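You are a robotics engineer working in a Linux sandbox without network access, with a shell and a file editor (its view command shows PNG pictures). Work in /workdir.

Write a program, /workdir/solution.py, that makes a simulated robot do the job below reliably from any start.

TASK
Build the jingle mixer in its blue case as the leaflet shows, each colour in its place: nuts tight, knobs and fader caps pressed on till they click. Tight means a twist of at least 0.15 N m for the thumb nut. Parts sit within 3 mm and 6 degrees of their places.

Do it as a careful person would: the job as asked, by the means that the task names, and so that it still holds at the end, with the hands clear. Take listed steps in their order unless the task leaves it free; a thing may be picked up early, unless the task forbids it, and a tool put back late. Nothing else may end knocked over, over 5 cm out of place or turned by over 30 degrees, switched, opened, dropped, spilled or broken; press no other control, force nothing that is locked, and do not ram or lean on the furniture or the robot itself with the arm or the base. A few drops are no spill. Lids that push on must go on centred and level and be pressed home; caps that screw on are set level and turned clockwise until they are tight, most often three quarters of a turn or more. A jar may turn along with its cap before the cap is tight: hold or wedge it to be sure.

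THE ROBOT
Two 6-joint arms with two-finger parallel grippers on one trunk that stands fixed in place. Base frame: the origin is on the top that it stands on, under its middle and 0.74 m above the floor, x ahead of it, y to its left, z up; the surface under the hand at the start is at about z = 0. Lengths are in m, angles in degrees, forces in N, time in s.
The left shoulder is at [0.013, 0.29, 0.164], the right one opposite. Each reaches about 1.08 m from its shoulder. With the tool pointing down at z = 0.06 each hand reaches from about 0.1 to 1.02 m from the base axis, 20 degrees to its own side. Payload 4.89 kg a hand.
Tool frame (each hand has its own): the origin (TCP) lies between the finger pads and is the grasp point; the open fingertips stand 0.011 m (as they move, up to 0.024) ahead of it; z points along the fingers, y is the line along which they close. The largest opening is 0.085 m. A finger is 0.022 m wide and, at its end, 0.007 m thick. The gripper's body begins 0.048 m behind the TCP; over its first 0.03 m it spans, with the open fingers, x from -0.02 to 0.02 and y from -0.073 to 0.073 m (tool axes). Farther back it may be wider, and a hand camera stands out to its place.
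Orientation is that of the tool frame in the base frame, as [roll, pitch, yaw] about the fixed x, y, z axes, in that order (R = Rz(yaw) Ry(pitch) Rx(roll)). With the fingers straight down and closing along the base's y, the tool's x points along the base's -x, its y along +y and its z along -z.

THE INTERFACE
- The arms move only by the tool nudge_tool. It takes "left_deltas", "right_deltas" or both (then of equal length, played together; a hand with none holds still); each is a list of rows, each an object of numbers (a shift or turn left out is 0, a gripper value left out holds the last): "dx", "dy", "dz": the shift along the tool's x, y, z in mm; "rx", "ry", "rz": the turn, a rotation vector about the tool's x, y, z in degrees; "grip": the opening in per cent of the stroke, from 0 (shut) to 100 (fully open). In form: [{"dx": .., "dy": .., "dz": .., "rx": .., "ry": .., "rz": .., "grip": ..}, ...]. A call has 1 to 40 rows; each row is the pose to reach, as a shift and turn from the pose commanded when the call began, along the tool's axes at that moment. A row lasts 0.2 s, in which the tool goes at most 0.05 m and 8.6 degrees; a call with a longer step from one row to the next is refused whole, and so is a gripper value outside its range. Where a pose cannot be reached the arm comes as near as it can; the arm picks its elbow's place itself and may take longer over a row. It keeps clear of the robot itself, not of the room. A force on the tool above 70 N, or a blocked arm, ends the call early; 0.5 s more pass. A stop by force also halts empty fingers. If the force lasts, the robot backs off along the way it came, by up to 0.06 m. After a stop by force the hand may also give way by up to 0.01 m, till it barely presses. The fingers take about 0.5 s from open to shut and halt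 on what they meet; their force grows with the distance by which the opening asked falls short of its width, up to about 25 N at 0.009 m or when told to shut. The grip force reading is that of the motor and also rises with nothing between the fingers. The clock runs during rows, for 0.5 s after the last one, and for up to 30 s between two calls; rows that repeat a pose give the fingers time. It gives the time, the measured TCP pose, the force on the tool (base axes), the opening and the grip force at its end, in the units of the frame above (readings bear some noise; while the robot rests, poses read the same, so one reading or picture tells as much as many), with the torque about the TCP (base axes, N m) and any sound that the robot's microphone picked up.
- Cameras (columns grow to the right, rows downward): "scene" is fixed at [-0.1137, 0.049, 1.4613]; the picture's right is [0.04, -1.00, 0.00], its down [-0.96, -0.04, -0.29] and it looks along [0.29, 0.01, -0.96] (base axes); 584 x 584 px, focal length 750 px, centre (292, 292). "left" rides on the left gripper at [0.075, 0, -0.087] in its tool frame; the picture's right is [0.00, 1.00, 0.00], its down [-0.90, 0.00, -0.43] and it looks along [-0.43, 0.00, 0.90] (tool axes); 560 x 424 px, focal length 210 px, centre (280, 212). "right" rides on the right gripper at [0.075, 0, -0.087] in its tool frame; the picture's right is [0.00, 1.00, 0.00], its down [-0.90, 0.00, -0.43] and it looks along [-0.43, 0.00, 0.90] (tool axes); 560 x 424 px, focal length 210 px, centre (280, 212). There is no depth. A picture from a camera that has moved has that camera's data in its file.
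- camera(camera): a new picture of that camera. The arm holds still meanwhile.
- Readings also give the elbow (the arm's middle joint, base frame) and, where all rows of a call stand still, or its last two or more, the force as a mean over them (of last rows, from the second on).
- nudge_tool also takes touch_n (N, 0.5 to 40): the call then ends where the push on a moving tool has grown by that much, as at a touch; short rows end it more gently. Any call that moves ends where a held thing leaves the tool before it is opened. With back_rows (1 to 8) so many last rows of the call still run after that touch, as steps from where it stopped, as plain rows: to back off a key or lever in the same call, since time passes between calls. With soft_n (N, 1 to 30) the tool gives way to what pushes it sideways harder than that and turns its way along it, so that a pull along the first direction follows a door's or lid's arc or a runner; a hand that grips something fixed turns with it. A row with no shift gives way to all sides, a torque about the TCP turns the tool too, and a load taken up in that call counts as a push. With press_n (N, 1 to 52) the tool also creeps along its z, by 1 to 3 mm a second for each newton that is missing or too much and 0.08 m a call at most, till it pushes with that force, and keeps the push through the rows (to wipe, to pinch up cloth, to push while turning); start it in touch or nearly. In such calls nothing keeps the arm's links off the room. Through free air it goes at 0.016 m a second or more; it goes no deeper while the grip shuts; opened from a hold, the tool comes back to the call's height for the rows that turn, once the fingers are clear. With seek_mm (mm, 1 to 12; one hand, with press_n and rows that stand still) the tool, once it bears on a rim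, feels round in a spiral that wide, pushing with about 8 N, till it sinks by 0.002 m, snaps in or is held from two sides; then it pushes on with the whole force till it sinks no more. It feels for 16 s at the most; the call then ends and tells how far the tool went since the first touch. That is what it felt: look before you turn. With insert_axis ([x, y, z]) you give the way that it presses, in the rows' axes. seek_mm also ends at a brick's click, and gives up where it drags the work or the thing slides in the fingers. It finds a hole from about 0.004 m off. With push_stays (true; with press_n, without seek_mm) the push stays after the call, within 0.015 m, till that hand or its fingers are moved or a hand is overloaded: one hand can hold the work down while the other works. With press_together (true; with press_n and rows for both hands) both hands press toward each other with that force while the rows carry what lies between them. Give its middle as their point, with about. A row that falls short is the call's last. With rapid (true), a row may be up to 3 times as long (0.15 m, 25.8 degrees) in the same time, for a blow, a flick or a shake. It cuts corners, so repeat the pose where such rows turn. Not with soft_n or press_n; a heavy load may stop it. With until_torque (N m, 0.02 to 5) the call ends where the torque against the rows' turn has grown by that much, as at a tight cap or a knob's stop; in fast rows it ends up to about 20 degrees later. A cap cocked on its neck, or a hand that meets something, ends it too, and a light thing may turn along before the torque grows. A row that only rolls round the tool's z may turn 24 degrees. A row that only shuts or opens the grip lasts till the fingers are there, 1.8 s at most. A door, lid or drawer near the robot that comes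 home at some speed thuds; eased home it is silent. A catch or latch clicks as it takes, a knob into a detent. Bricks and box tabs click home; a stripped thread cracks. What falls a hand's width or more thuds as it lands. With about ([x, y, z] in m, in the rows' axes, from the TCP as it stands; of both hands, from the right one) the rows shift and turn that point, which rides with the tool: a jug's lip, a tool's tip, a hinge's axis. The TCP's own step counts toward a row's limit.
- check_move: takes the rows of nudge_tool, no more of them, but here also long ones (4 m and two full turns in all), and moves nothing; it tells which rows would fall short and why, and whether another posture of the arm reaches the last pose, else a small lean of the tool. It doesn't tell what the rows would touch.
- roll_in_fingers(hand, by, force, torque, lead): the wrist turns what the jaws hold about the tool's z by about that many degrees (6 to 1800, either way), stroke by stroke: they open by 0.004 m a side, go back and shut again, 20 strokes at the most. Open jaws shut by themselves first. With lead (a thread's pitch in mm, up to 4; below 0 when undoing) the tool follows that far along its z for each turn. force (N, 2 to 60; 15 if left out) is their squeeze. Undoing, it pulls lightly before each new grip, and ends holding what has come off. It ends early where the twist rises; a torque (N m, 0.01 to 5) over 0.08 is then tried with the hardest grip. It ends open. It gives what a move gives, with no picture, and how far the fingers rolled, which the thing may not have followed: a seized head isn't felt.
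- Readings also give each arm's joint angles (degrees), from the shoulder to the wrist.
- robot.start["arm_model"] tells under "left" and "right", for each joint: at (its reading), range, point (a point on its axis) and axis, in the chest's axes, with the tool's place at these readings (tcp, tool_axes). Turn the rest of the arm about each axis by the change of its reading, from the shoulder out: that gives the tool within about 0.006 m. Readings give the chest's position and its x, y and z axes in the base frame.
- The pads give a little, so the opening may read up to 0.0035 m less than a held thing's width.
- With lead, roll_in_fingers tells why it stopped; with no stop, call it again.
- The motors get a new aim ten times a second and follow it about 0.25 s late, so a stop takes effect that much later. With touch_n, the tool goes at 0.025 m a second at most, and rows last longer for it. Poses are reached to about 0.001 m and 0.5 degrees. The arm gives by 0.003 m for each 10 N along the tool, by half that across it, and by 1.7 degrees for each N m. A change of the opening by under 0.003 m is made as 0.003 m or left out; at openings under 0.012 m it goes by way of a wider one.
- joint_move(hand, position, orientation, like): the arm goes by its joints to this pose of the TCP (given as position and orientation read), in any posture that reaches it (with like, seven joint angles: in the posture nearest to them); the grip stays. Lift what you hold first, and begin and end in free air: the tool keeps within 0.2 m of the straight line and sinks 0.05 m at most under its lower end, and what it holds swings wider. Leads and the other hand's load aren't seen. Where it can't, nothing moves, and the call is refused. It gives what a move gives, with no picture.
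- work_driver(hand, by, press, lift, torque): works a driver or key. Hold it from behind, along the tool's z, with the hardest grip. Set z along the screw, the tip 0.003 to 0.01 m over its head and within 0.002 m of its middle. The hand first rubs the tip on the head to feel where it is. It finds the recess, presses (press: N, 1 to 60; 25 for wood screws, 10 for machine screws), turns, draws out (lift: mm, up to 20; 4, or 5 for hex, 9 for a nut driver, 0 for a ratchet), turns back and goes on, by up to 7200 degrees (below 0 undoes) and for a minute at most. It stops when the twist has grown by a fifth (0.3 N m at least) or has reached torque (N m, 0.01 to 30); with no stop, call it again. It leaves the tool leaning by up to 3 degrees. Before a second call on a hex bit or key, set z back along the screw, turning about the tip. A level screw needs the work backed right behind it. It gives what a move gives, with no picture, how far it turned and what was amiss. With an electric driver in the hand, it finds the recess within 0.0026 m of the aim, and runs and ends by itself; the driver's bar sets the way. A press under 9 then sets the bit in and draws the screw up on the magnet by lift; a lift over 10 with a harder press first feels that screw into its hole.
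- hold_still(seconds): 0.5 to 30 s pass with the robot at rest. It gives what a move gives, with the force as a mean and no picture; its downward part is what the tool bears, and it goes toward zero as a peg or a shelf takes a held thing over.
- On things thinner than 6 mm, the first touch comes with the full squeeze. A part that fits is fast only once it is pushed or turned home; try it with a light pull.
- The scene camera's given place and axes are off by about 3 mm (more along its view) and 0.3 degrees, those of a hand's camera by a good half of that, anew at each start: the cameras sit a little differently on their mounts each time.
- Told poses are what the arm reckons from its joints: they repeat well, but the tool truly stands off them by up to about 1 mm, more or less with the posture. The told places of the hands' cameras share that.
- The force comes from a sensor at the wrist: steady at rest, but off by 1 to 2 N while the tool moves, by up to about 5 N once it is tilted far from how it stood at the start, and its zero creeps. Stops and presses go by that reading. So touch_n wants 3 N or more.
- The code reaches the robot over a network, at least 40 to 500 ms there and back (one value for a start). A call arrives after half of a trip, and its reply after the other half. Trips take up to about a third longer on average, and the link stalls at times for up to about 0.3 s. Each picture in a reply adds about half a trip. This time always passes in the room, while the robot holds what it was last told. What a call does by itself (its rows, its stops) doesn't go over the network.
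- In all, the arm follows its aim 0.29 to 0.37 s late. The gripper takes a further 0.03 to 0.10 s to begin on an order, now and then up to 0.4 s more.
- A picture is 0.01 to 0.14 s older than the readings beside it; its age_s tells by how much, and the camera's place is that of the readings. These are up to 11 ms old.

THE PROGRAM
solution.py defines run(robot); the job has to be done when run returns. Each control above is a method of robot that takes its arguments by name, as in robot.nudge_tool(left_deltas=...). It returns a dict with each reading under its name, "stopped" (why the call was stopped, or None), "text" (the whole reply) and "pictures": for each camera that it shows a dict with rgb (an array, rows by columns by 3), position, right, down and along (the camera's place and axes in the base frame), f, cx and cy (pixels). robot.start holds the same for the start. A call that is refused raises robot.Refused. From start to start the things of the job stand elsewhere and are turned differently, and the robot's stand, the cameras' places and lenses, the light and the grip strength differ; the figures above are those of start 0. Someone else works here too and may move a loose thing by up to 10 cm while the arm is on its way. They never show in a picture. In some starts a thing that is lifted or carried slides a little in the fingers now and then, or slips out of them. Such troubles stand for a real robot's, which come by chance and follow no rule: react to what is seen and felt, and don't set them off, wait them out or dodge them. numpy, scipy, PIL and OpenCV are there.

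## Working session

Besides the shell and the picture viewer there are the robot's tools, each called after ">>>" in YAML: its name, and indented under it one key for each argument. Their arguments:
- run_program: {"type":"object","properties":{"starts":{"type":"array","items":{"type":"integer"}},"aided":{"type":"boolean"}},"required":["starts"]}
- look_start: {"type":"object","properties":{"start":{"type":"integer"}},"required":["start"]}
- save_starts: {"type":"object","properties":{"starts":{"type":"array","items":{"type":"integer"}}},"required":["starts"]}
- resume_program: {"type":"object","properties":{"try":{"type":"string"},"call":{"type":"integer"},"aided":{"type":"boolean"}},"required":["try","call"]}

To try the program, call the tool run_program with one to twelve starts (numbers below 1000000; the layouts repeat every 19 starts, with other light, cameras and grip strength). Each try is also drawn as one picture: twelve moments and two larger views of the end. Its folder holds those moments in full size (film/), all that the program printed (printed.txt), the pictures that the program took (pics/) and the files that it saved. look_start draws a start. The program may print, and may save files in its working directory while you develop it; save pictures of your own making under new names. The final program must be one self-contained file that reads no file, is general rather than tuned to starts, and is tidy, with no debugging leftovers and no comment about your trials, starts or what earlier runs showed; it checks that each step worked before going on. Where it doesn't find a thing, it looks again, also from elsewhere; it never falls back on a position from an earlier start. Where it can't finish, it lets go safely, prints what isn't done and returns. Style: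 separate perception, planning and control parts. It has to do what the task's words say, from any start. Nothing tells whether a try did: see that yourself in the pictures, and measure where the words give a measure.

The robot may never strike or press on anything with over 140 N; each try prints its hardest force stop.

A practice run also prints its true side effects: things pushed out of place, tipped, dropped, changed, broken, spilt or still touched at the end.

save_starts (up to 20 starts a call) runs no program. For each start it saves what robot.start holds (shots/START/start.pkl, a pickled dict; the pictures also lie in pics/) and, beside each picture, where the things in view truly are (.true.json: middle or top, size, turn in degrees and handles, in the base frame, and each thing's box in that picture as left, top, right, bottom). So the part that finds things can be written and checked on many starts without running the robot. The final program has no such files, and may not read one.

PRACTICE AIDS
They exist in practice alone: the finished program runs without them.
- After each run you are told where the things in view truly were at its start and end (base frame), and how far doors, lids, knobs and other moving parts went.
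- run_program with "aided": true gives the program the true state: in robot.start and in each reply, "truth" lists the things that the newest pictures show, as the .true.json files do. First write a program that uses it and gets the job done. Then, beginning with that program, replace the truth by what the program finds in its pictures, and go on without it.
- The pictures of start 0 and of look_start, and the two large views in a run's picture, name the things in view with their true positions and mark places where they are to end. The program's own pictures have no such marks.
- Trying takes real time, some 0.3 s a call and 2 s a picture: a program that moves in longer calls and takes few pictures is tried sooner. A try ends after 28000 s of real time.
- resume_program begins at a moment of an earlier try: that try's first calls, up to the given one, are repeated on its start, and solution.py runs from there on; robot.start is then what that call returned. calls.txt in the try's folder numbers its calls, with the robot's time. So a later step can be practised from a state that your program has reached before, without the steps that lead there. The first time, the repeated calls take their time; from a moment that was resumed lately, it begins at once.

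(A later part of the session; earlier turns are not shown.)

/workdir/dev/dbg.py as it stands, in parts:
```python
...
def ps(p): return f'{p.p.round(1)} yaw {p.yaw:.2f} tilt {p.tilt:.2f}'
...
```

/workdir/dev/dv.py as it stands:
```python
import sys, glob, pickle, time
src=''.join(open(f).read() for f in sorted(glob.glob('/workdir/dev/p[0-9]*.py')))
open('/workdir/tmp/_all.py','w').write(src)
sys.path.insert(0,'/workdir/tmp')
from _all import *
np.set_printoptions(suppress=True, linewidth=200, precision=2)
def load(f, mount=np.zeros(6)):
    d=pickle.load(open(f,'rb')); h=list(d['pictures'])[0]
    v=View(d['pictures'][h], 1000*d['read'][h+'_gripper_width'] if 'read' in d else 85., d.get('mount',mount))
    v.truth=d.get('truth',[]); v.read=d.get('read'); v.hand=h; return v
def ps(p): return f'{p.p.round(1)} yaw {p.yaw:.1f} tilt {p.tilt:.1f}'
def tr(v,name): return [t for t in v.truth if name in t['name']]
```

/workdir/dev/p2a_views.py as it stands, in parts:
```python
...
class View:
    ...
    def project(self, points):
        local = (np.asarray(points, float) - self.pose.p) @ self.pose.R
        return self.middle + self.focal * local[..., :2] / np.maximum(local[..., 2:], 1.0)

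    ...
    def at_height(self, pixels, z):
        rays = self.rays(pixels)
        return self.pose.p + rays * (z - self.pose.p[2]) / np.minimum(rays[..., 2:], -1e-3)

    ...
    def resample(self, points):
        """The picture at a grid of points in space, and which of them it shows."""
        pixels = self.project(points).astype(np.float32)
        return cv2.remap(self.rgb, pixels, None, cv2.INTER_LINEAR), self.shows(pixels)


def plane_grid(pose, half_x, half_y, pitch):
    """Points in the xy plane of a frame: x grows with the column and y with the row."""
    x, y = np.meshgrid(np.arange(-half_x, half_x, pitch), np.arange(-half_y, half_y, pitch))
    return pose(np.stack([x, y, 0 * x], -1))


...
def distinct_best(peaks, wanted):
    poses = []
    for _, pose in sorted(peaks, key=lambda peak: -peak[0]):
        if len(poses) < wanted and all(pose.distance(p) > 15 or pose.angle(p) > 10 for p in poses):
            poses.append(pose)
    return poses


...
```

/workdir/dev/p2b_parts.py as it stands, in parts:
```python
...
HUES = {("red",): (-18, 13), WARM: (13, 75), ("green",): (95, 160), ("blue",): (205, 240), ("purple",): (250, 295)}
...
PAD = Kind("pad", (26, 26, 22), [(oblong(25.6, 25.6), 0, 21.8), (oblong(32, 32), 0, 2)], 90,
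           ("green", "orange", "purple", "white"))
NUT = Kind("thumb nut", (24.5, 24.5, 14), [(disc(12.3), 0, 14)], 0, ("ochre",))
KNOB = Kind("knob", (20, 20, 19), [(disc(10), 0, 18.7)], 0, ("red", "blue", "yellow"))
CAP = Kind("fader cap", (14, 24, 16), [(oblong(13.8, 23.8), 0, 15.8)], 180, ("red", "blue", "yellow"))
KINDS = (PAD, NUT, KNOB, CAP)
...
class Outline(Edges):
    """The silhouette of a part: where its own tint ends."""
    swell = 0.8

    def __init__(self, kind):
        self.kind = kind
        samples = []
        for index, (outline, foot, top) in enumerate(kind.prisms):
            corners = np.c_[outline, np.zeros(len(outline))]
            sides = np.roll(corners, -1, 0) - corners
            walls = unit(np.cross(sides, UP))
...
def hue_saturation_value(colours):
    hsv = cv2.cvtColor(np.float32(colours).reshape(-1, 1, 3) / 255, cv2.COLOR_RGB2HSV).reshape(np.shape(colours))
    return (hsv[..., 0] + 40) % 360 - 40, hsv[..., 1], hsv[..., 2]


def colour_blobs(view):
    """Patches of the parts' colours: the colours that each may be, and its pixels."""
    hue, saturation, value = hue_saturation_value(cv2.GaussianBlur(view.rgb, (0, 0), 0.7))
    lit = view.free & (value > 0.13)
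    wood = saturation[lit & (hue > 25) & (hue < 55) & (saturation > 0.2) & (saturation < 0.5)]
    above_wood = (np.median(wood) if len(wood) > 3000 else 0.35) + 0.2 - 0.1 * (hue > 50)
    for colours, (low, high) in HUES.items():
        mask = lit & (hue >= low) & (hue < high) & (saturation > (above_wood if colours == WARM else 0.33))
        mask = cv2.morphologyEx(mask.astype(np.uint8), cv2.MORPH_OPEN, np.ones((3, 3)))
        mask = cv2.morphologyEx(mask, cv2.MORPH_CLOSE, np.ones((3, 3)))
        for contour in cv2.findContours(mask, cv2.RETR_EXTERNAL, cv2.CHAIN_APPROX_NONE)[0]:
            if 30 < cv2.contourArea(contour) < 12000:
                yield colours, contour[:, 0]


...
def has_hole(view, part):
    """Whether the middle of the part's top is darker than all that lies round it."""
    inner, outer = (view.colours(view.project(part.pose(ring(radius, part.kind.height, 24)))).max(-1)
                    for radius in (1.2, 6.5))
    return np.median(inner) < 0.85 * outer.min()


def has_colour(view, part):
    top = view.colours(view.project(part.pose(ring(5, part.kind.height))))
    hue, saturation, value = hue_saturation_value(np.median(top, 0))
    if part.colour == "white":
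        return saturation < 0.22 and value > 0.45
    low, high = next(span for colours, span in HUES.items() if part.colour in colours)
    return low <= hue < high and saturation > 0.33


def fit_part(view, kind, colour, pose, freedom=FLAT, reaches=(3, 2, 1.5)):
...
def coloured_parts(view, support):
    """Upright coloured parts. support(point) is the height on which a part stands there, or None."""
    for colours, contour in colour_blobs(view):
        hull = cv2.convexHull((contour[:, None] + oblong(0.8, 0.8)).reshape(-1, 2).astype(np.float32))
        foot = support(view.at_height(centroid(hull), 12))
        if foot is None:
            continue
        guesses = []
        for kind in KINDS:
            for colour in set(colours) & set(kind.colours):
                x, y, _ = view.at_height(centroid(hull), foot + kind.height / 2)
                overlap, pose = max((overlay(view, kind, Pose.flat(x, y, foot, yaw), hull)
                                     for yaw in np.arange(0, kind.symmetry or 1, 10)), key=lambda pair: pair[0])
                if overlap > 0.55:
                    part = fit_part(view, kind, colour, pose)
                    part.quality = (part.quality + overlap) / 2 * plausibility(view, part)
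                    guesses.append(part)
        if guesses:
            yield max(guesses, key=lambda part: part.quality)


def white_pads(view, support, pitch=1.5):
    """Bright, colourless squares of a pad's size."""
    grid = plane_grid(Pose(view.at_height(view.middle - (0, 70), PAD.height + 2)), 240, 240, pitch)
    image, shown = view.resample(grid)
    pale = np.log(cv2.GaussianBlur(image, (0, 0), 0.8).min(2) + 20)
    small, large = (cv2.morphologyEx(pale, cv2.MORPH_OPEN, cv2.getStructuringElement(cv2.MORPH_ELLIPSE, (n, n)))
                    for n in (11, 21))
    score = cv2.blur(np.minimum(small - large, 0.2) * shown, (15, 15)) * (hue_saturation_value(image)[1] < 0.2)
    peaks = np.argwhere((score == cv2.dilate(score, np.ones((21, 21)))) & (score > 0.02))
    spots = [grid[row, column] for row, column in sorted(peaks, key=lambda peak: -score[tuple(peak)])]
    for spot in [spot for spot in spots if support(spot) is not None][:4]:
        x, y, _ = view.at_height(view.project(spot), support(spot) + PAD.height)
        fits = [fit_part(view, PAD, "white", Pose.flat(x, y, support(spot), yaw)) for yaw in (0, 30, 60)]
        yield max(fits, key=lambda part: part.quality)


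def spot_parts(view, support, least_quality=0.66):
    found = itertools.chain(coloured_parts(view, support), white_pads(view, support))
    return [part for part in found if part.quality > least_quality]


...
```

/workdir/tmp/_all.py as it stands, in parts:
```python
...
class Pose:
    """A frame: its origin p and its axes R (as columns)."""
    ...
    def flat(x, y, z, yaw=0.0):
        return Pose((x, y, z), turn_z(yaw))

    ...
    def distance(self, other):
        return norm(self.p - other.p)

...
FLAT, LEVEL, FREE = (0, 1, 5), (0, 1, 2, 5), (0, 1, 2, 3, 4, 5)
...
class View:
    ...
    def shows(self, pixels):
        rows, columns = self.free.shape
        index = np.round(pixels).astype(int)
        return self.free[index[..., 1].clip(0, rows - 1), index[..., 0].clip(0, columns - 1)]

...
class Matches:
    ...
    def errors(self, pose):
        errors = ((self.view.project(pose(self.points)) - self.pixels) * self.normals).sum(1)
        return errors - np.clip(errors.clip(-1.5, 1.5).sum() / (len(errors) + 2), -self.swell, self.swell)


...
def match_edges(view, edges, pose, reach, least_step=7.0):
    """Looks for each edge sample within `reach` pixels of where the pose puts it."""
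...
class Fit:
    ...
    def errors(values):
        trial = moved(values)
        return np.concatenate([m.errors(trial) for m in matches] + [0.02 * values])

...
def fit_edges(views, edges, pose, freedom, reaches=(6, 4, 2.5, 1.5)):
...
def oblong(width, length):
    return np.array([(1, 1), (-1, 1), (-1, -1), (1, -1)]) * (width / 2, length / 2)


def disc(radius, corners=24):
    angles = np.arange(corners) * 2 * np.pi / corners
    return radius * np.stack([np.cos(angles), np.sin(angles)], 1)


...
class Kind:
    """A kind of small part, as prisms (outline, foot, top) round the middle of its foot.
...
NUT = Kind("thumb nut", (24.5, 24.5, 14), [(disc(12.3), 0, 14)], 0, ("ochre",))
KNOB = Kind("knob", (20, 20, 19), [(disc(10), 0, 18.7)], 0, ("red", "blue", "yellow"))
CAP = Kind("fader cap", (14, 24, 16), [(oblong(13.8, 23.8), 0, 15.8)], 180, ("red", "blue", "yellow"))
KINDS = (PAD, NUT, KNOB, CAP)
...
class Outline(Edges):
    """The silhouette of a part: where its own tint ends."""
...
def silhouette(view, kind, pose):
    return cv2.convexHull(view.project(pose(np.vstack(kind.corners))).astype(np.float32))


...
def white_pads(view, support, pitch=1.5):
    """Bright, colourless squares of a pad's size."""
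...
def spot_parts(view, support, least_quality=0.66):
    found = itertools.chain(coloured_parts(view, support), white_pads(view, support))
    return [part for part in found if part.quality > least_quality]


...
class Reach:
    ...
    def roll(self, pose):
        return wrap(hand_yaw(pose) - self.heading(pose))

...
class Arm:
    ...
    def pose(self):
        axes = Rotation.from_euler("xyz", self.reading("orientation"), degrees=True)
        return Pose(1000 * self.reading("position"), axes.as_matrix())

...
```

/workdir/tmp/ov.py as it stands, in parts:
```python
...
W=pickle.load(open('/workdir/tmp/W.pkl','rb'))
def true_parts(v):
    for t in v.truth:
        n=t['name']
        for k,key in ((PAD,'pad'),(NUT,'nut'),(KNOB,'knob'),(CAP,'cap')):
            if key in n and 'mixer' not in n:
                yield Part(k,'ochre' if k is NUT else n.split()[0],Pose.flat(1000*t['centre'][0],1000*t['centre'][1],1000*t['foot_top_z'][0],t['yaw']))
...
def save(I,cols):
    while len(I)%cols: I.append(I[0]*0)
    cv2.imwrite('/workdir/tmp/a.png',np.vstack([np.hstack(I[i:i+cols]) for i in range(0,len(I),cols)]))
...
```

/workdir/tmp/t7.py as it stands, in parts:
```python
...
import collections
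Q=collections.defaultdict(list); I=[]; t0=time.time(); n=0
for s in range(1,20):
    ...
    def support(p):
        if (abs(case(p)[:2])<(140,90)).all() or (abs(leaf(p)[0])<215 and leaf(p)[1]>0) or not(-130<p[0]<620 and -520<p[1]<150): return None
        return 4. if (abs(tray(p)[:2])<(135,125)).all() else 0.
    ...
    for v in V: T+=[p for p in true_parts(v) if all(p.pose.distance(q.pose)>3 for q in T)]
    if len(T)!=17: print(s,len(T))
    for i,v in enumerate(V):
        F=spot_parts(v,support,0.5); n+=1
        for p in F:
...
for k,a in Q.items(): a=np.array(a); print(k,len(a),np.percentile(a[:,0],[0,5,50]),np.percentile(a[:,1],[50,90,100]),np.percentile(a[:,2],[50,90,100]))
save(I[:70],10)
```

View /workdir/tmp/a.png

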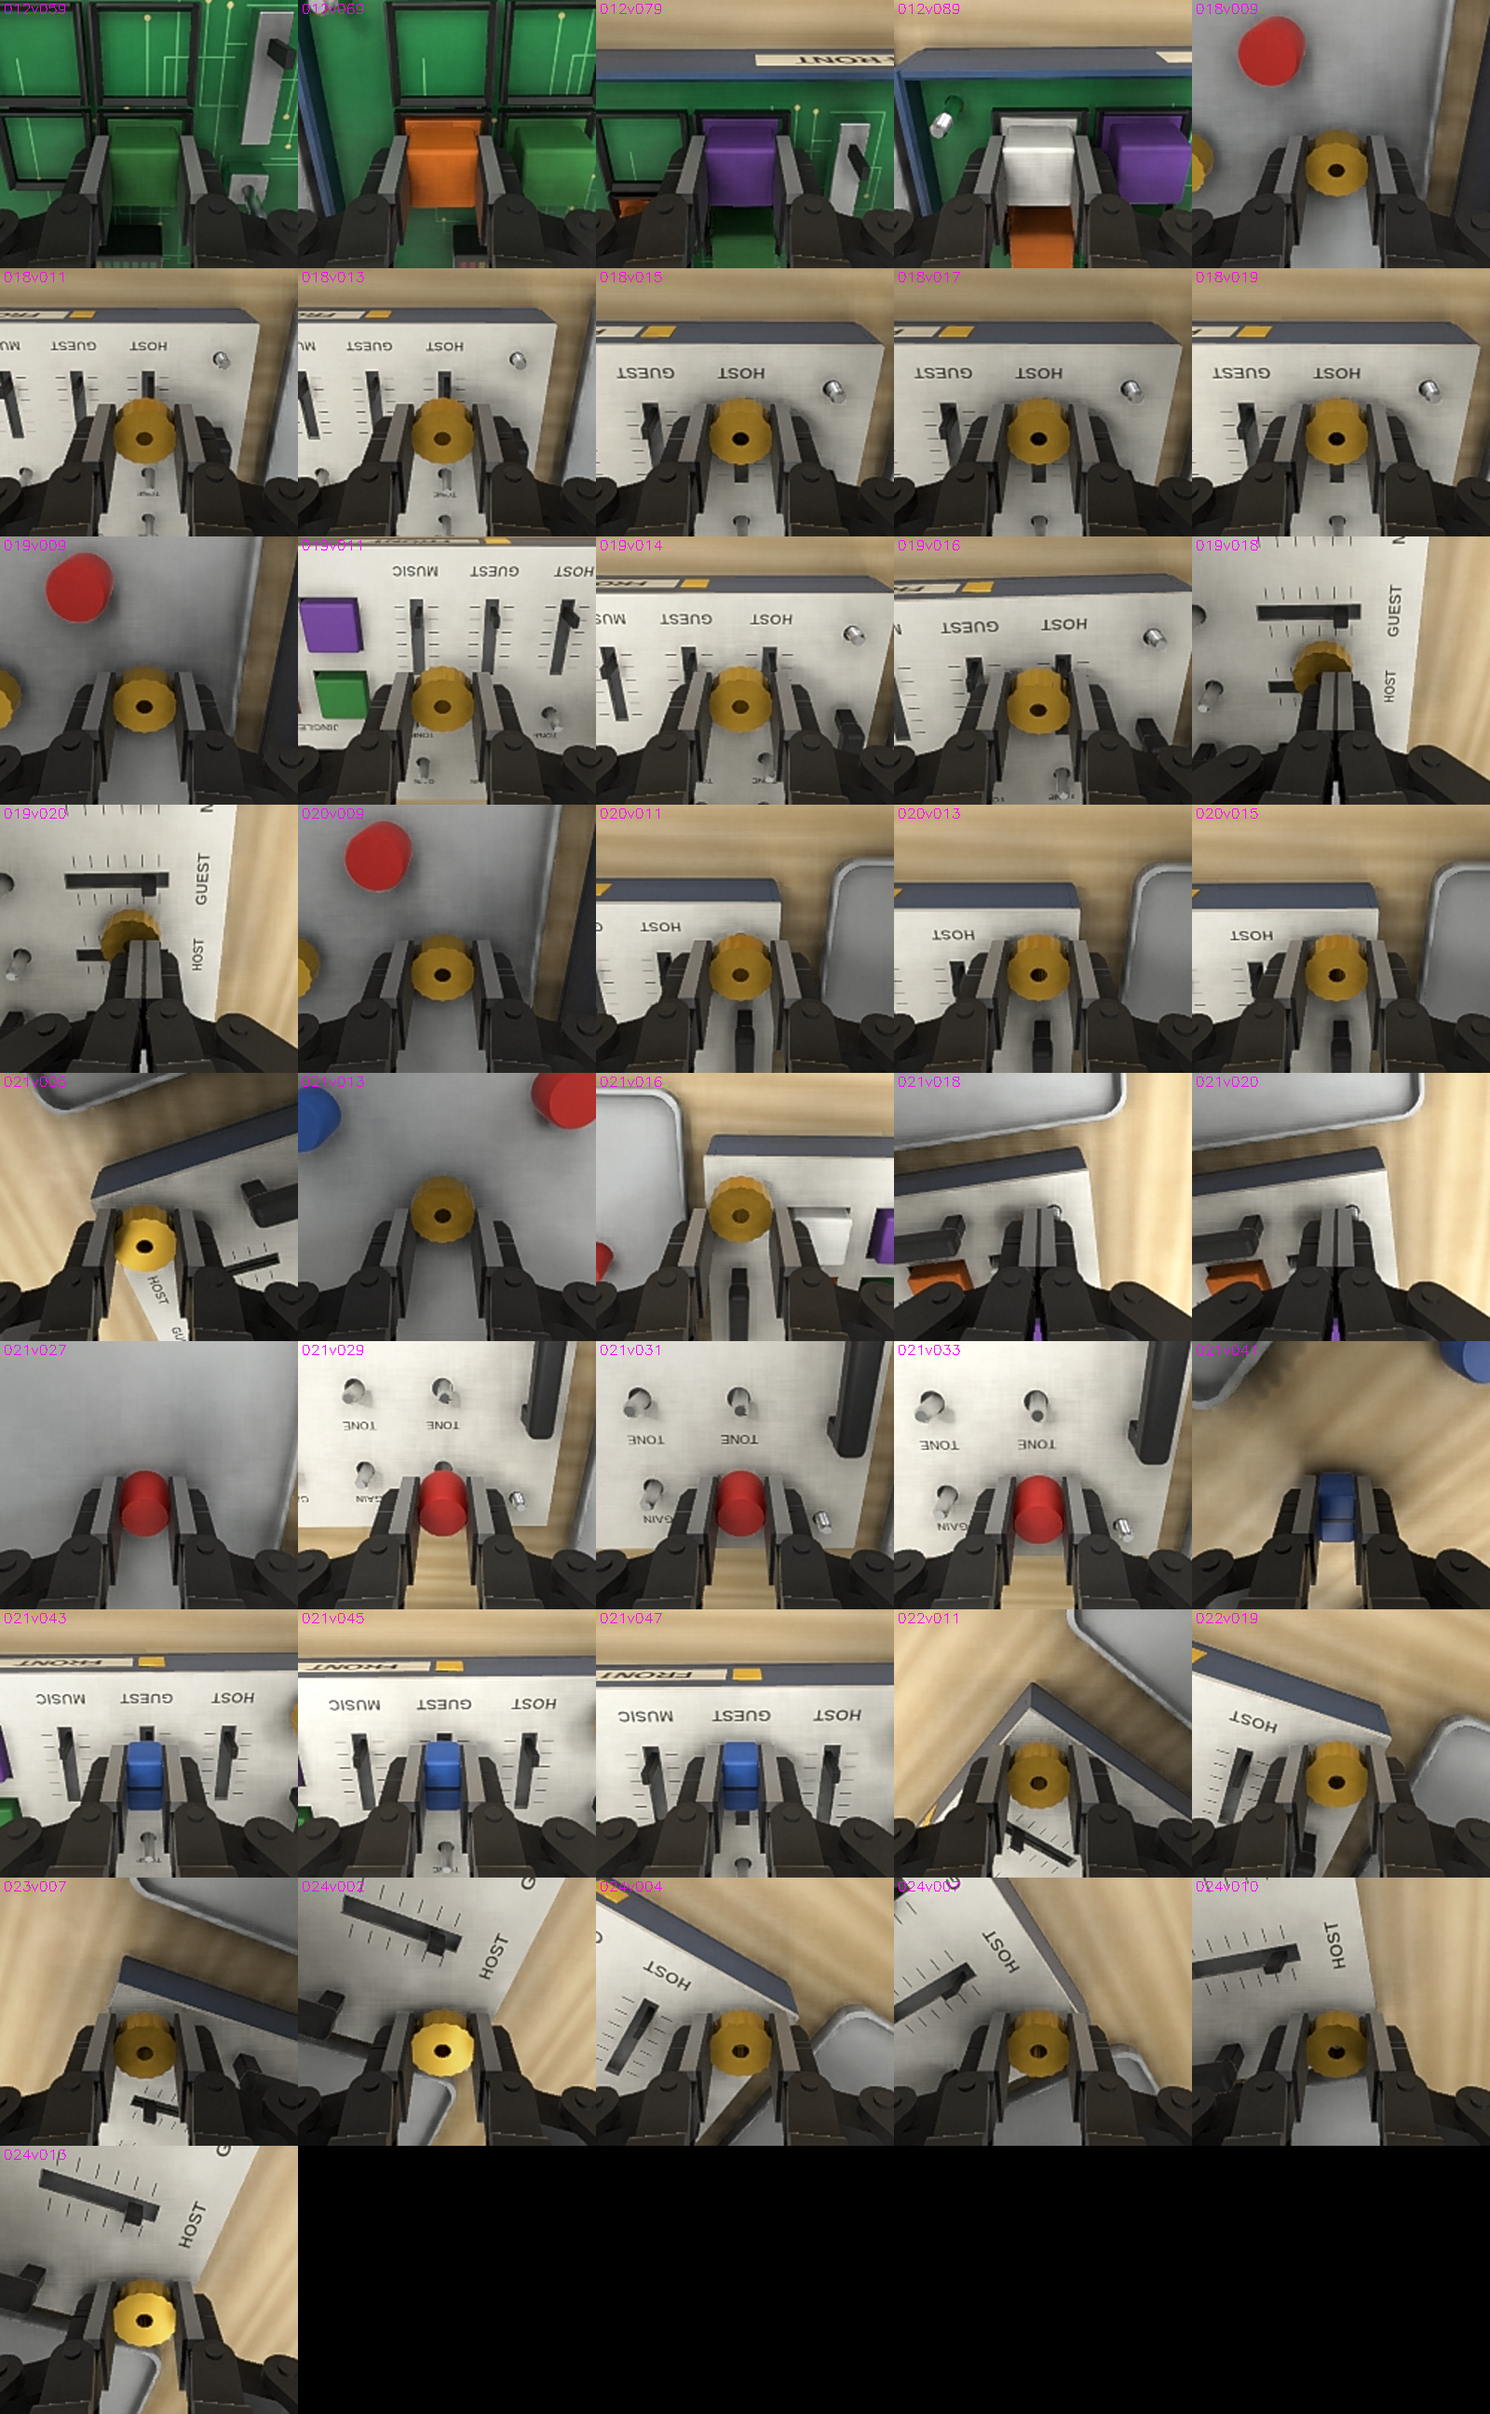

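```bash
cd /workdir; sed -i 's|part.quality = (part.quality + overlap) / 2 \* plausibility(view, part)|part.quality *= min(overlap + 0.15, 1)|' dev/p2b_parts.py; python3 tmp/t7.py
```

```text
1 14
2 14
3 15
4 14
5 15
6 14
7 14
8 14
9 14
10 14
11 14
12 15
13 14
14 14
15 15
16 15
17 14
18 15
19 15
0.6154027894923562 226
('pad', 'green') 43 [0.77 0.82 0.93] [0.9  1.52 3.27] [0.24 0.77 1.58]
('pad', 'orange') 52 [0.6  0.82 0.95] [0.99 2.28 3.28] [0.28 0.8  1.42]
('pad', 'purple') 29 [0.91 0.94 0.97] [0.83 1.64 2.85] [0.23 0.54 0.81]
('thumb nut', 'ochre') 218 [0.52 0.59 0.8 ] [1.07 2.28 3.46] [0. 0. 0.]
('knob', 'red') 122 [0.65 0.82 1.  ] [1.12 2.34 4.03] [0. 0. 0.]
('knob', 'blue') 121 [0.53 0.75 1.  ] [0.95 1.95 4.41] [0. 0. 0.]
('knob', 'yellow') 118 [0.8  0.89 0.97] [1.   1.85 3.62] [0. 0. 0.]
('pad', 'white') 16 [0.68 0.9  1.  ] [0.93 2.3  2.98] [0.38 0.91 1.23]
('fader cap', 'red') 10 [0.85 0.85 0.95] [1.7  2.04 2.06] [0.76 1.87 2.07]
('fader cap', 'yellow') 2 [0.78 0.78 0.8 ] [1.53 1.71 1.75] [0.83 1.35 1.48]
('fader cap', 'blue') 3 [0.82 0.82 0.82] [1.15 1.55 1.65] [0.76 1.5  1.68]
```

```bash
cd /workdir; python3 - <<'E'
s=open('tmp/t7.py').read()
s=s.replace("    if len(T)!=17","""    FF=[spot_parts(v,support,0.4) for v in V]
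    for c in CAP.colours:
        C=[p for F in FF for p in F if p.kind is CAP and p.colour==c and min(t.pose.distance(p.pose) for t in T)>12]
        if C and not any(t.kind is CAP and t.colour==c for t in T): T.append(max(C,key=lambda p:p.quality+sum(q.quality for q in C if q.pose.distance(p.pose)<5)))
    TT[s]=[(KINDS.index(t.kind),t.colour,t.pose.p,t.pose.yaw) for t in T]
    if len(T)!=17""").replace("F=spot_parts(v,support,0.5);","F=FF[i];").replace("I=[]; t0","I=[]; TT={}; t0")
s=s.replace("save(I[:70],10)","pickle.dump(TT,open('tmp/parts.pkl','wb')); save(I[::1+len(I)//60],10)")
open('tmp/t7.py','w').write(s)
E
python3 tmp/t7.py
```

```text
12 16
0.6913813603551764 131
('pad', 'green') 43 [0.77 0.82 0.93] [0.9  1.52 3.27] [0.24 0.77 1.58]
('pad', 'orange') 52 [0.6  0.82 0.95] [0.99 2.28 3.28] [0.28 0.8  1.42]
('pad', 'purple') 29 [0.91 0.94 0.97] [0.83 1.64 2.85] [0.23 0.54 0.81]
('thumb nut', 'ochre') 219 [0.5  0.59 0.8 ] [1.08 2.28 3.46] [0. 0. 0.]
('knob', 'red') 122 [0.65 0.82 1.  ] [1.12 2.34 4.03] [0. 0. 0.]
('knob', 'blue') 122 [0.5  0.71 1.  ] [0.95 1.95 4.41] [0. 0. 0.]
('knob', 'yellow') 118 [0.8  0.89 0.97] [1.   1.85 3.62] [0. 0. 0.]
('pad', 'white') 16 [0.68 0.9  1.  ] [0.93 2.3  2.98] [0.38 0.91 1.23]
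('fader cap', 'red') 48 [0.75 0.81 0.95] [0.51 1.65 2.06] [0.5  2.17 2.91]
('fader cap', 'blue') 49 [0.46 0.58 0.82] [0.48 1.31 1.73] [ 0.76  3.09 11.87]
('fader cap', 'yellow') 40 [0.62 0.72 0.89] [0.33 1.3  1.75] [0.15 1.61 7.18]
```

View /workdir/tmp/a.png

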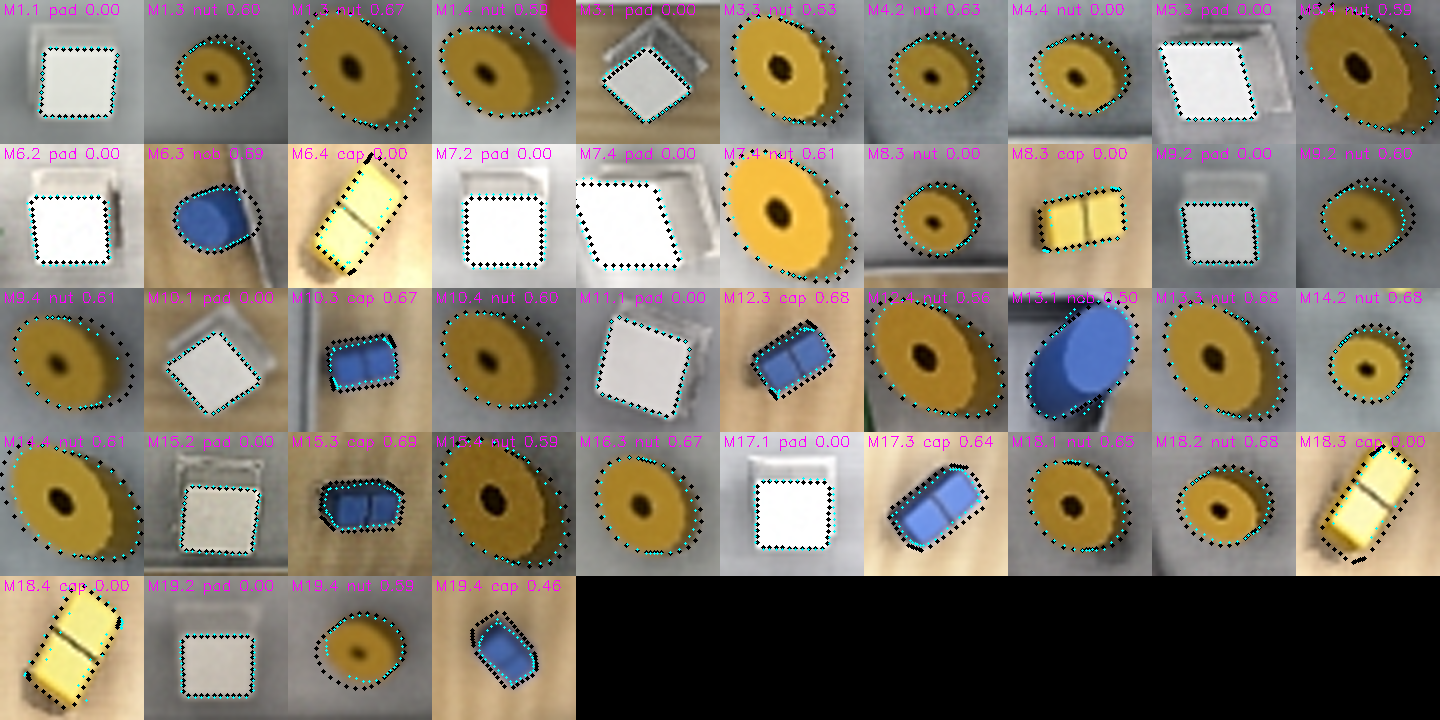

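```bash
cd /workdir; cat > tmp/t8.py <<'E'
from ov import *
import _all
TT=pickle.load(open('tmp/parts.pkl','rb'))
D=[]
for s in range(1,20,2):
    for i in (1,2,3,4):
        v=load(f'survey/{s}/R{i}.pkl',W[s]['mount'])
        for k,c,p,y in TT[s]:
            P=Pose.flat(*p,y)
            if v.shows(silhouette(v,KINDS[k],P)).all() and P.distance(v.pose)<380: D.append((v,KINDS[k],c,P))
def test(kind,prisms):
    E=Outline(Kind('',kind.size,prisms,kind.symmetry,())); E.swell=1.2; r=[]
    for v,k,c,P in D:
        if k is kind and c!='white':
            f=fit_edges([v],E,P,FLAT if kind.symmetry else (0,1),(3,2,1.5)); m=match_edges(v,E,f.pose,2); e=m.errors(f.pose); m.swell=0
            r.append((f.share,np.abs(e).mean(),m.errors(f.pose).mean(),f.pose.distance(P)))
    return np.mean(r,0).round(3).tolist()
for z in (2,4,5,6,7): print('nut',z,test(NUT,[(disc(12.3),z,14)]))
for z,t in ((0,19),(1,19),(2,19),(0,20)): print('knob',z,t,test(KNOB,[(disc(10),z,t)]))
for z,t,l in ((0,16,24),(2,16,24),(0,16,23),(0,15,24)): print('cap',z,t,l,test(CAP,[(oblong(14,l),z,t)]))
E
python3 tmp/t8.py
cat > tmp/t9.py <<'E'
from ov import *
v=load('survey/1/R1.pkl',W[1]['mount'])
print([ps(p.pose) for p in true_parts(v) if p.colour=='white'])
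for p in white_pads(v,lambda p:4. if 100<p[0]<480 and -400<p[1]<-40 else None): print(ps(p.pose),p.quality)
E
python3 tmp/t9.py
```

```text
nut 2 [0.954, 0.289, 0.416, 1.105]
nut 4 [0.986, 0.184, 0.275, 1.114]
nut 5 [0.988, 0.15, 0.203, 1.178]
nut 6 [0.988, 0.14, 0.119, 1.274]
nut 7 [0.979, 0.154, 0.037, 1.401]
knob 0 19 [0.975, 0.243, 0.599, 1.253]
knob 1 19 [0.985, 0.202, 0.54, 1.357]
knob 2 19 [0.989, 0.175, 0.482, 1.488]
knob 0 20 [0.944, 0.29, 0.668, 1.476]
cap 0 16 24 [0.895, 0.293, 0.541, 0.638]
cap 2 16 24 [0.905, 0.299, 0.427, 0.746]
cap 0 16 23 [0.904, 0.281, 0.373, 0.63]
cap 0 15 24 [0.906, 0.294, 0.462, 0.694]
['[ 435. -158.    4.] yaw -90.0 tilt 0.0']
[ 400.4 -300.2    4. ] yaw -0.2 tilt 0.0 0.425
[ 400.4 -294.9    4. ] yaw 0.9 tilt 0.0 0.21607142857142858
[ 400.4 -294.1    4. ] yaw 1.3 tilt 0.0 0.17857142857142858
[ 400.4 -294.3    4. ] yaw -0.3 tilt 0.0 0.17857142857142858
```

```bash
cd /workdir; python3 - <<'E'
s=open('dev/p2b_parts.py').read()
s=s.replace("[(disc(12.3), 0, 14)]","[(disc(12.3), 5, 14)]").replace("[(disc(10), 0, 18.7)]","[(disc(9.8), 0.5, 18.7)]").replace("[(oblong(13.8, 23.8), 0, 15.8)]","[(oblong(13.5, 23.3), 0.5, 15.7)]")
s=s.replace("    swell = 0.8","    swell = 1.1")
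a=s.index('def colour_blobs'); b=s.index('        mask = cv2.morphologyEx(mask.astype')
s=s[:a]+'''def colour_blobs(view):
    """Patches of the parts' colours: the colours that each may be, and its outline."""
    hue, saturation, value = hue_saturation_value(cv2.GaussianBlur(view.rgb, (0, 0), 0.7))
    lit = view.free & (value > 0.13)
    wood = lit & (hue > 25) & (hue < 55) & (saturation > 0.2) & (saturation < 0.5)
    wood_hue, wood_saturation = np.median([hue[wood], saturation[wood]], 1) if wood.sum() > 3000 else (38, 0.35)
    not_wood = (saturation - wood_saturation) / 0.2 + (abs(hue - wood_hue) / 13) ** 2 > 1
    for colours, (low, high) in HUES.items():
        mask = lit & not_wood & (hue >= low) & (hue < high) & (saturation > 0.3)
'''+s[b:]
a=s.index('def white_pads'); b=s.index('def spot_parts')
s=s[:a]+'''def white_pads(view, support, pitch=1.6):
    """Colourless squares of a pad's size that are brighter than what lies on each of their sides."""
    guesses = []
    half = round(PAD.size[0] / 2 / pitch)
    for yaw in range(0, 90, 15):
        grid = plane_grid(Pose.flat(*view.at_height(view.middle - (0, 70), PAD.height + 2), yaw), 256, 256, pitch)
        image, shown = view.resample(grid)
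        pale = cv2.GaussianBlur(image[..., 2], (0, 0), 1.0)
        sides = []
        for axis, window in enumerate(((13, 3), (3, 13))):
            slope = np.gradient(pale, axis=axis)
            slope = cv2.blur(shown * slope / (abs(slope) + 2), window)
            sides += [np.roll(sign * slope, sign * half, axis) for sign in (-1, 1)]
        score = (np.min(sides, 0) + np.mean(sides, 0)) * (hue_saturation_value(image)[1] < 0.22)
        peaks = (score == cv2.dilate(score, np.ones((15, 15)))) & (score > 0.5)
        guesses += [(value, Pose.flat(*spot, yaw)) for value, spot in zip(score[peaks], grid[peaks])
                    if support(spot) is not None]
    for guess in distinct_best(guesses, 3):
        foot = support(guess.p)
        x, y, _ = view.at_height(view.project(guess.p), foot + PAD.height)
        yield fit_part(view, PAD, "white", Pose.flat(x, y, foot, guess.yaw))


'''+s[b:]
s=s.replace('''    found = itertools.chain(coloured_parts(view, support), white_pads(view, support))
''','''    found = [*coloured_parts(view, support), *sorted(white_pads(view, support), key=lambda part: part.quality)[-1:]]
''').replace("saturation > 0.33","saturation > 0.3")
open('dev/p2b_parts.py','w').write(s)
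E
python3 tmp/t7.py
```

```text
0.45591526909878377 18
('pad', 'green') 43 [0.79 0.82 0.95] [0.94 1.52 3.27] [0.23 0.78 1.58]
('pad', 'orange') 52 [0.63 0.81 0.96] [0.98 2.28 3.27] [0.27 0.79 1.42]
('pad', 'purple') 29 [0.93 0.94 0.97] [0.83 1.64 2.86] [0.23 0.54 0.77]
('pad', 'white') 47 [0.75 0.92 1.  ] [1.3  2.79 4.75] [0.36 0.87 1.59]
('thumb nut', 'ochre') 227 [0.73 0.9  1.  ] [0.92 2.19 4.38] [0. 0. 0.]
('knob', 'red') 122 [0.67 0.95 1.  ] [1.17 2.25 4.2 ] [0. 0. 0.]
('knob', 'blue') 123 [0.6  0.77 1.  ] [1.01 1.92 4.59] [0. 0. 0.]
('knob', 'yellow') 118 [0.87 0.92 1.  ] [1.03 1.9  3.77] [0. 0. 0.]
('fader cap', 'red') 47 [0.57 0.81 0.97] [0.55 1.63 2.06] [0.42 1.78 2.22]
('fader cap', 'blue') 51 [0.6  0.68 0.9 ] [0.45 1.23 1.62] [0.39 1.99 4.11]
('fader cap', 'yellow') 45 [0.47 0.56 0.9 ] [0.46 1.41 3.38] [0.3  1.88 9.07]
```

View /workdir/tmp/a.png

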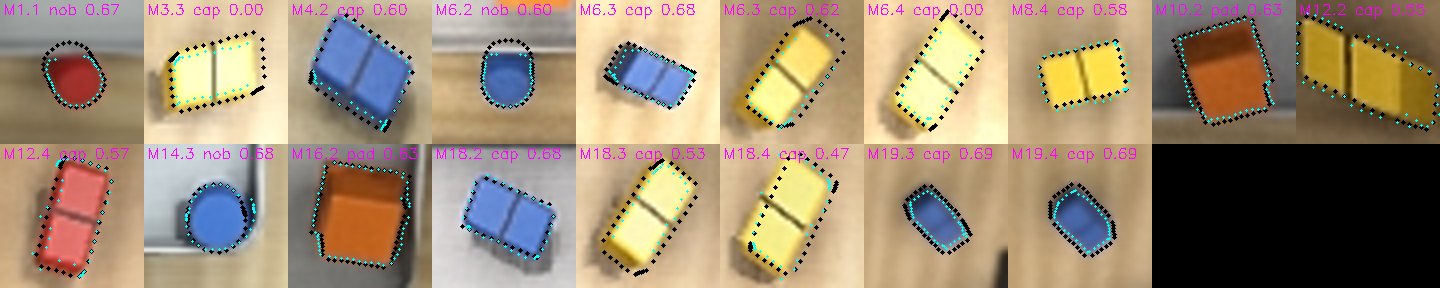

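```bash
cd /workdir; cat tmp/e2.py | head -70; echo ......; cat tmp/e4.py | head -70
```

```text
def calib(a, T, pose):
    V=[]
    k=-1 if a.side=='left' else 1
    for yaw,z,dx,dy,pitch in ((0,200,0,-60*k,0),(-60*k,130,0,0,0),(100*k,130,0,0,0),(0,120,-30,40*k,20),(0,130,0,0,-20)):
        a.move(hand_pose(np.r_[pose.p[:2],z]+(dx,dy,0), yaw,pitch), rest=1); V.append(a.look())
    a.mount=calibrate_mount(V,T.edges,pose); log('mount',a.mount)
    for v in V: f=T.track([v],pose,FREE); log(ps(f.pose),f.share)
    return T.track(V,pose)
def run(robot):
    rig=Rig(robot); a,b=rig.left,rig.right
    case=Pose.flat(269.2,109.6,0,-90)
    b.move(hand_pose((330,-100,250)),grip=85); calib(b,CASE,case)
    rng=np.random.default_rng(0)
    for i in range(4):
        t=hand_pose(np.array([270,30,150])+rng.uniform(-20,20,3),rng.uniform(-5,5))
        b.move(t,rest=1)
        for j in range(3):
            e=np.r_[t.p-b.pose.p, rotation_vector(t.R@b.pose.R.T)]; log('err',e)
            g=b.aim.nudged(e*(j>0)); b.follow([g.nudged(np.array([4,4,4,2,2,2.])),g,g])
        log('err',np.r_[t.p-b.pose.p, rotation_vector(t.R@b.pose.R.T)])
    b.move(hand_pose((330,-100,250)),hand_pose((380,-400,300)))
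    case=calib(a,CASE,case).pose; log('case',ps(case))
    a.move(hand_pose((400,420,250)),hand_pose((540,420,250)),rest=1); P=PANEL.find(a.look()).pose; log(ps(P))
    gr=lambda P:P@hand_pose((119,18,23.5),90)
    a.move(gr(P).raised(60),grip=28,rest=1); P=PANEL.track([a.look()],P).pose; log(ps(P))
    a.move(gr(P).raised(6),step=10,touch_n=5); a.move(gr(P).raised(-2),step=1,touch_n=4); a.grip(0)
    held=a.pose.inverse()@P
    a.move(a.aim.raised(60),step=6,rest=2)
    f=PANEL.track([a.look()],a.pose@held); held=a.pose.inverse()@f.pose; log(ps(f.pose),f.share,f.count); truth('panel')
    goal=case.at_height(36)
    a.move(Pose.flat(380,400,85,P.yaw)@held.inverse(),Pose.flat(300,380,85,-90)@held.inverse(),goal.at_height(85)@held.inverse(),step=20,turn=6,rest=2)
    for z in (65,58):
        f=PANEL.track([a.look()],a.pose@held); held=a.pose.inverse()@f.pose; log(ps(f.pose),f.share,f.count); truth('panel')
        a.move(goal.at_height(z)@held.inverse(),step=5,rest=2)
    f=PANEL.track([a.look()],a.pose@held); held=a.pose.inverse()@f.pose; log(ps(f.pose),f.share,f.count); truth('panel')
    log('held',held.p,rotation_vector(held.R))
......
def run(robot):
    rig=Rig(robot); a,b=rig.left,rig.right
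    a.mount=np.array([0.58,0.33,0.37,-0.01,-0.14,-0.06])
    f=PANEL.track([a.look()],Pose.flat(269.2,108.7,48.5,-90)); held=a.pose.inverse()@f.pose
    a.follow([a.aim]*3,press_n=8,seek_mm=3,insert_axis=list(map(float,-UP@a.aim.R)))
    f=fit_edges([a.look()],PANEL.edges,a.pose@held,FREE); log(ps(f.pose),f.share,f.count); truth('panel')
    a.grip(20); a.move(a.aim.raised(60),step=15,rest=1)
    a.move(hand_pose((300,110,140)),rest=1)
    f=fit_edges([a.look()],PANEL.edges,f.pose,FREE); log(ps(f.pose),f.share,f.count); truth('panel')
```

```bash
cd /workdir; sed -i 's/for radius in (1.2, 6.5))/for radius in (1.2, 5.3))/' dev/p2b_parts.py; grep -n -i "board\|43.5" tmp/e1.py | cut -c1-220; grep -v camera runs/012_start0/log.txt | sed 's/ T \[[^]]*\]//; s/nudge//' | cut -c1-150 | sed -n '14,50p'; grep -v camera runs/021_start0/log.txt | grep -v true | sed 's/ T \[[^]]*\]//; s/nudge//' | cut -c1-420 | tail -14;  grep -v camera runs/017_start0/log.txt | head -2 | cut -c1-500
```

```text
17:    a.move(hand_pose((340,420,200)),rest=1); board=BOARD.find(a.look()).pose; log('board',ps(board)); truth('board')
18:    g=hand_pose(board((-4,10,43)),board.yaw+90)
19:    a.move(g.raised(50),grip=25,rest=1); board=BOARD.track([a.look()],board).pose; log('board',ps(board))
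20:    g=hand_pose(board((-4,10,43.5)),board.yaw+90)
22:    f=BOARD.track([a.look()],board.raised(50)); held=a.pose.inverse()@f.pose; log(ps(f.pose),f.share)
25:    v=a.look(); f=BOARD.track([v],a.pose@held); held=a.pose.inverse()@f.pose; log(ps(f.pose),f.share); truth('board')
30:    board=BOARD.track([a.look()],goal).pose; log('board',ps(board)); truth('board')
32:    board=calib(a,BOARD,board).pose; log('board',ps(board))
36:    board=calib(b,BOARD,board).pose; log('board',ps(board))
40:        t=hand_pose(board((*FRAMES[fr],31)),board.yaw+90)
12 t22 l   [340.  420.4 200.2] yaw 0.0 lean [-0.   0.1] F [0.2, -0.3, -0.5] w 85.3 0.0 
board [264.1 424.5  18.3] yaw -89.93 tilt 0.48
   true circuit board [0.265, 0.425, 0.032] -90.0 0 [0.016, 0.047]
14 t24 l   [274.4 428.1 111.5] yaw -0.1 lean [ 0.1 -0.1] F [0.5, -0.2, 0.1] w 24.8 0.1 
board [264.6 424.7  18.3] yaw -89.91 tilt 0.25
16 t27 l  {'touch_n': 5} [274.8 428.8  62.1] yaw -0.1 lean [-0.  -0.1] F [0.1, 0.0, 0.6] w 24.8 0.0 
17 t29 l   [274.8 428.8  62.2] yaw -0.1 lean [ 0.1 -0.1] F [-0.1, 0.3, 1.1] w 6.0 24.3 
18 t31 l   [274.5 428.4 111.8] yaw -0.1 lean [ 0.1 -0.1] F [0.0, -0.2, -2.3] w 6.0 23.5 
[264.4 424.   68. ] yaw -89.86 tilt 0.13 0.8956521739130435
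20 t34 l   [278.9 114.  100.5] yaw -0.1 lean [ 0.1 -0.1] F [-0.1, 0.5, -1.5] w 6.0 24.3 
[268.7 109.7  56.7] yaw -90.06 tilt 0.10 0.8724637681159421
   true circuit board [0.269, 0.11, 0.07] -90.0 0 [0.054, 0.086]
case [269.6 109.7   1. ] yaw -89.96 tilt 0.17 0.4147727272727273 73
22 t36 l   [278.8 114.3  95.5] yaw -0.1 lean [ 0.1 -0. ] F [-0.1, 0.2, -1.4] w 6.0 24.2 
23 t40 l  {'touch_n': 4} [279.8 114.1  66.1] yaw -0.1 lean [ 0.1 -0.1] F [0.1, -0.4, 0.4] w 6.0 24.0 ["stopped in row 17 (left hand): the force on the
24 t41 l   [279.8 114.1  66.1] yaw -0.1 lean [ 0.1 -0.1] F [-0.1, -0.2, 0.1] w 24.8 0.2 
25 t42 l   [279.4 114.1 120. ] yaw -0.1 lean [ 0.1 -0.1] F [0.0, -0.1, -0.2] w 24.8 0.1 
board [269.3 109.5  22.6] yaw -90.23 tilt 0.20
   true circuit board [0.27, 0.11, 0.036] -90.0 0 [0.02, 0.051]
27 t44 l   [279.4 114.1 119.9] yaw -0.1 lean [ 0.1 -0.1] F [0.1, -0.1, -0.4] w 84.8 0.0 
28 t46 l   [269.1 109.4 199.9] yaw -0.1 lean [ 0.1 -0.1] F [-0.2, 0.1, -0.3] w 84.8 0.2 
30 t49 l   [268.9 109.3 130. ] yaw -99.9 lean [0.1 0.1] F [-0.1, 0.1, 0.3] w 84.8 0.1 
32 t54 l   [268.9 109.3 130. ] yaw 60.2 lean [-0.2  0. ] F [-0.1, 0.0, 0.4] w 84.8 0.1 
34 t57 l   [299.  109.3 100. ] yaw 0.1 lean [-0.1  0.2] F [-0.2, 0.2, 0.2] w 84.8 0.1 
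mount [ 1.71  0.79  0.96  0.18 -0.44  0.42]
[269.4 109.9  21.9] yaw -90.82 tilt 0.37 0.8613333333333333
[269.2 109.9  21.8] yaw -90.66 tilt 0.09 0.8259587020648967
[269.2 109.9  21.8] yaw -90.70 tilt 0.19 0.8407079646017699
[269.2 109.9  22.1] yaw -90.73 tilt 0.12 0.7588075880758808
board [269.2 109.9  21.9] yaw -90.71 tilt 0.10
36 t60 l   [379.5 450.1 250.1] yaw 0.1 lean [-0.1 -0.2] F [0.0, -0.2, 0.3] w 84.8 0.0 
37 t63 r   [328.8 -99.8 249.7] yaw -0.0 lean [-0.  -0.3] F [-0.1, -0.5, -0.2] w 85.3 0.0 
38 t65 r   [268.3 110.  199.1] yaw 0.0 lean [-0.  0.] F [0.4, -0.3, -0.1] w 85.3 0.1 
40 t67 r   [268.2 109.5 129.5] yaw -60.0 lean [-0.   0.2] F [0.3, 0.3, 0.4] w 85.3 0.1 
42 t73 r   [268.1 109.6 129.2] yaw 99.9 lean [-0.2  0.2] F [0.5, 0.1, 0.1] w 85.3 0.1 
44 t76 r   [298.5 109.6  99.6] yaw -0.2 lean [-0.1  0.1] F [0.1, -0.1, -0.2] w 85.3 0.0 
mount [ 0.47 -0.26  1.35  0.04  0.4  -0.55]
26 t470 r   [ 265.  -101.    31.6] yaw -0.0 lean [-0.1  0. ] F [0.0, 0.7, -0.3] w 19.6 24.9 
28 t473 r   [318.7 189.5  83.6] yaw -0.0 lean [-0.1  0. ] F [0.2, 0.6, 0.1] w 19.6 24.6 
30 t478 r  {'touch_n': 4} [319.2 189.8  66.8] yaw -0.0 lean [-0.1  0. ] F [-0.2, 0.9, 0.5] w 19.6 24.8 ['stop 19 (right hand): TOUCH']
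32 t480 r  {'press_n': 25} [319.5 190.1  61.3] yaw 0.0 lean [0.1 0.1] F [-1.2, -2.0, 24.5] w 19.6 24.7 ['heard: snap']
34 t482 r   [319.4 189.9  61.3] yaw -0.1 lean [0.1 0.1] F [-0.1, 0.4, -0.2] w 29.6 0.0 
35 t483 r   [319.1 189.4  98.7] yaw -0.1 lean [0.1 0.1] F [-0.4, 0.8, -0.3] w 29.6 0.1 
37 t488 r   [103.9 -42.8  89.8] yaw 131.8 lean [0.1 0.1] F [-0.1, 0.9, -0.3] w 29.6 0.0 
39 t492 r  {'touch_n': 5} [103.7 -42.4  23.6] yaw 132.2 lean [-0. -0.] F [-0.4, 1.1, 0.4] w 29.6 0.0 ['stop 8 (right hand): TOUCH']
40 t493 r   [103.9 -43.4  24.2] yaw 132.2 lean [-0. -0.] F [-0.5, 0.0, 3.0] w 14.0 24.9 
42 t498 r   [217.6 150.2  78.3] yaw -0.1 lean [0. 0.] F [0.5, 0.5, -0.2] w 14.0 24.8 
44 t500 r  {'touch_n': 4} [217.6 150.2  72.1] yaw -0.1 lean [0. 0.] F [-0.2, 1.1, 0.4] w 14.0 24.7 ['stop 9 (right hand): TOUCH']
46 t503 r  {'press_n': 25, 'seek_mm': 3} [216.8 150.3  62.3] yaw -0.1 lean [-0.1  0. ] F [-0.1, 0.3, 1.3] w 14.0 24.7 ['the right tool went since the first touch: [-0.0007, -0.0001, -0.0088]', 'heard: snap', 'stop 3 (right hand): it sank and bears again, or is held from two sides; the commanded pose is now the measured one']
48 t505 r   [216.8 150.3  62.3] yaw -0.1 lean [-0.1  0. ] F [0.5, 0.5, 0.0] w 24.0 0.0 
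49 t506 r   [216.6 150.1 110. ] yaw -0.1 lean [-0.1  0.1] F [0.1, 0.4, -0.6] w 24.0 0.0 
2 t257 l nudge {'press_n': 8, 'seek_mm': 3, 'insert_axis': [-0.0052359638314195805, -0.08889307832541482, 0.9960274119262925]} [288.8  -8.9  61.6] yaw 0.5 lean [-0.3  4.8] F [0.1, -0.9, -2.9] T [-0.29, -0.03, -0.07] w 10.4 24.4 ['the left tool went since the first touch: [-0.0001, 0.0019, -0.0001]', 'stop 3 (left hand): it sank and bears again, or is held from two sides; the commanded pose is now the measured one']
[269.1 110.7  37.2] yaw -89.93 tilt 0.05 0.7441860465116279 224
```

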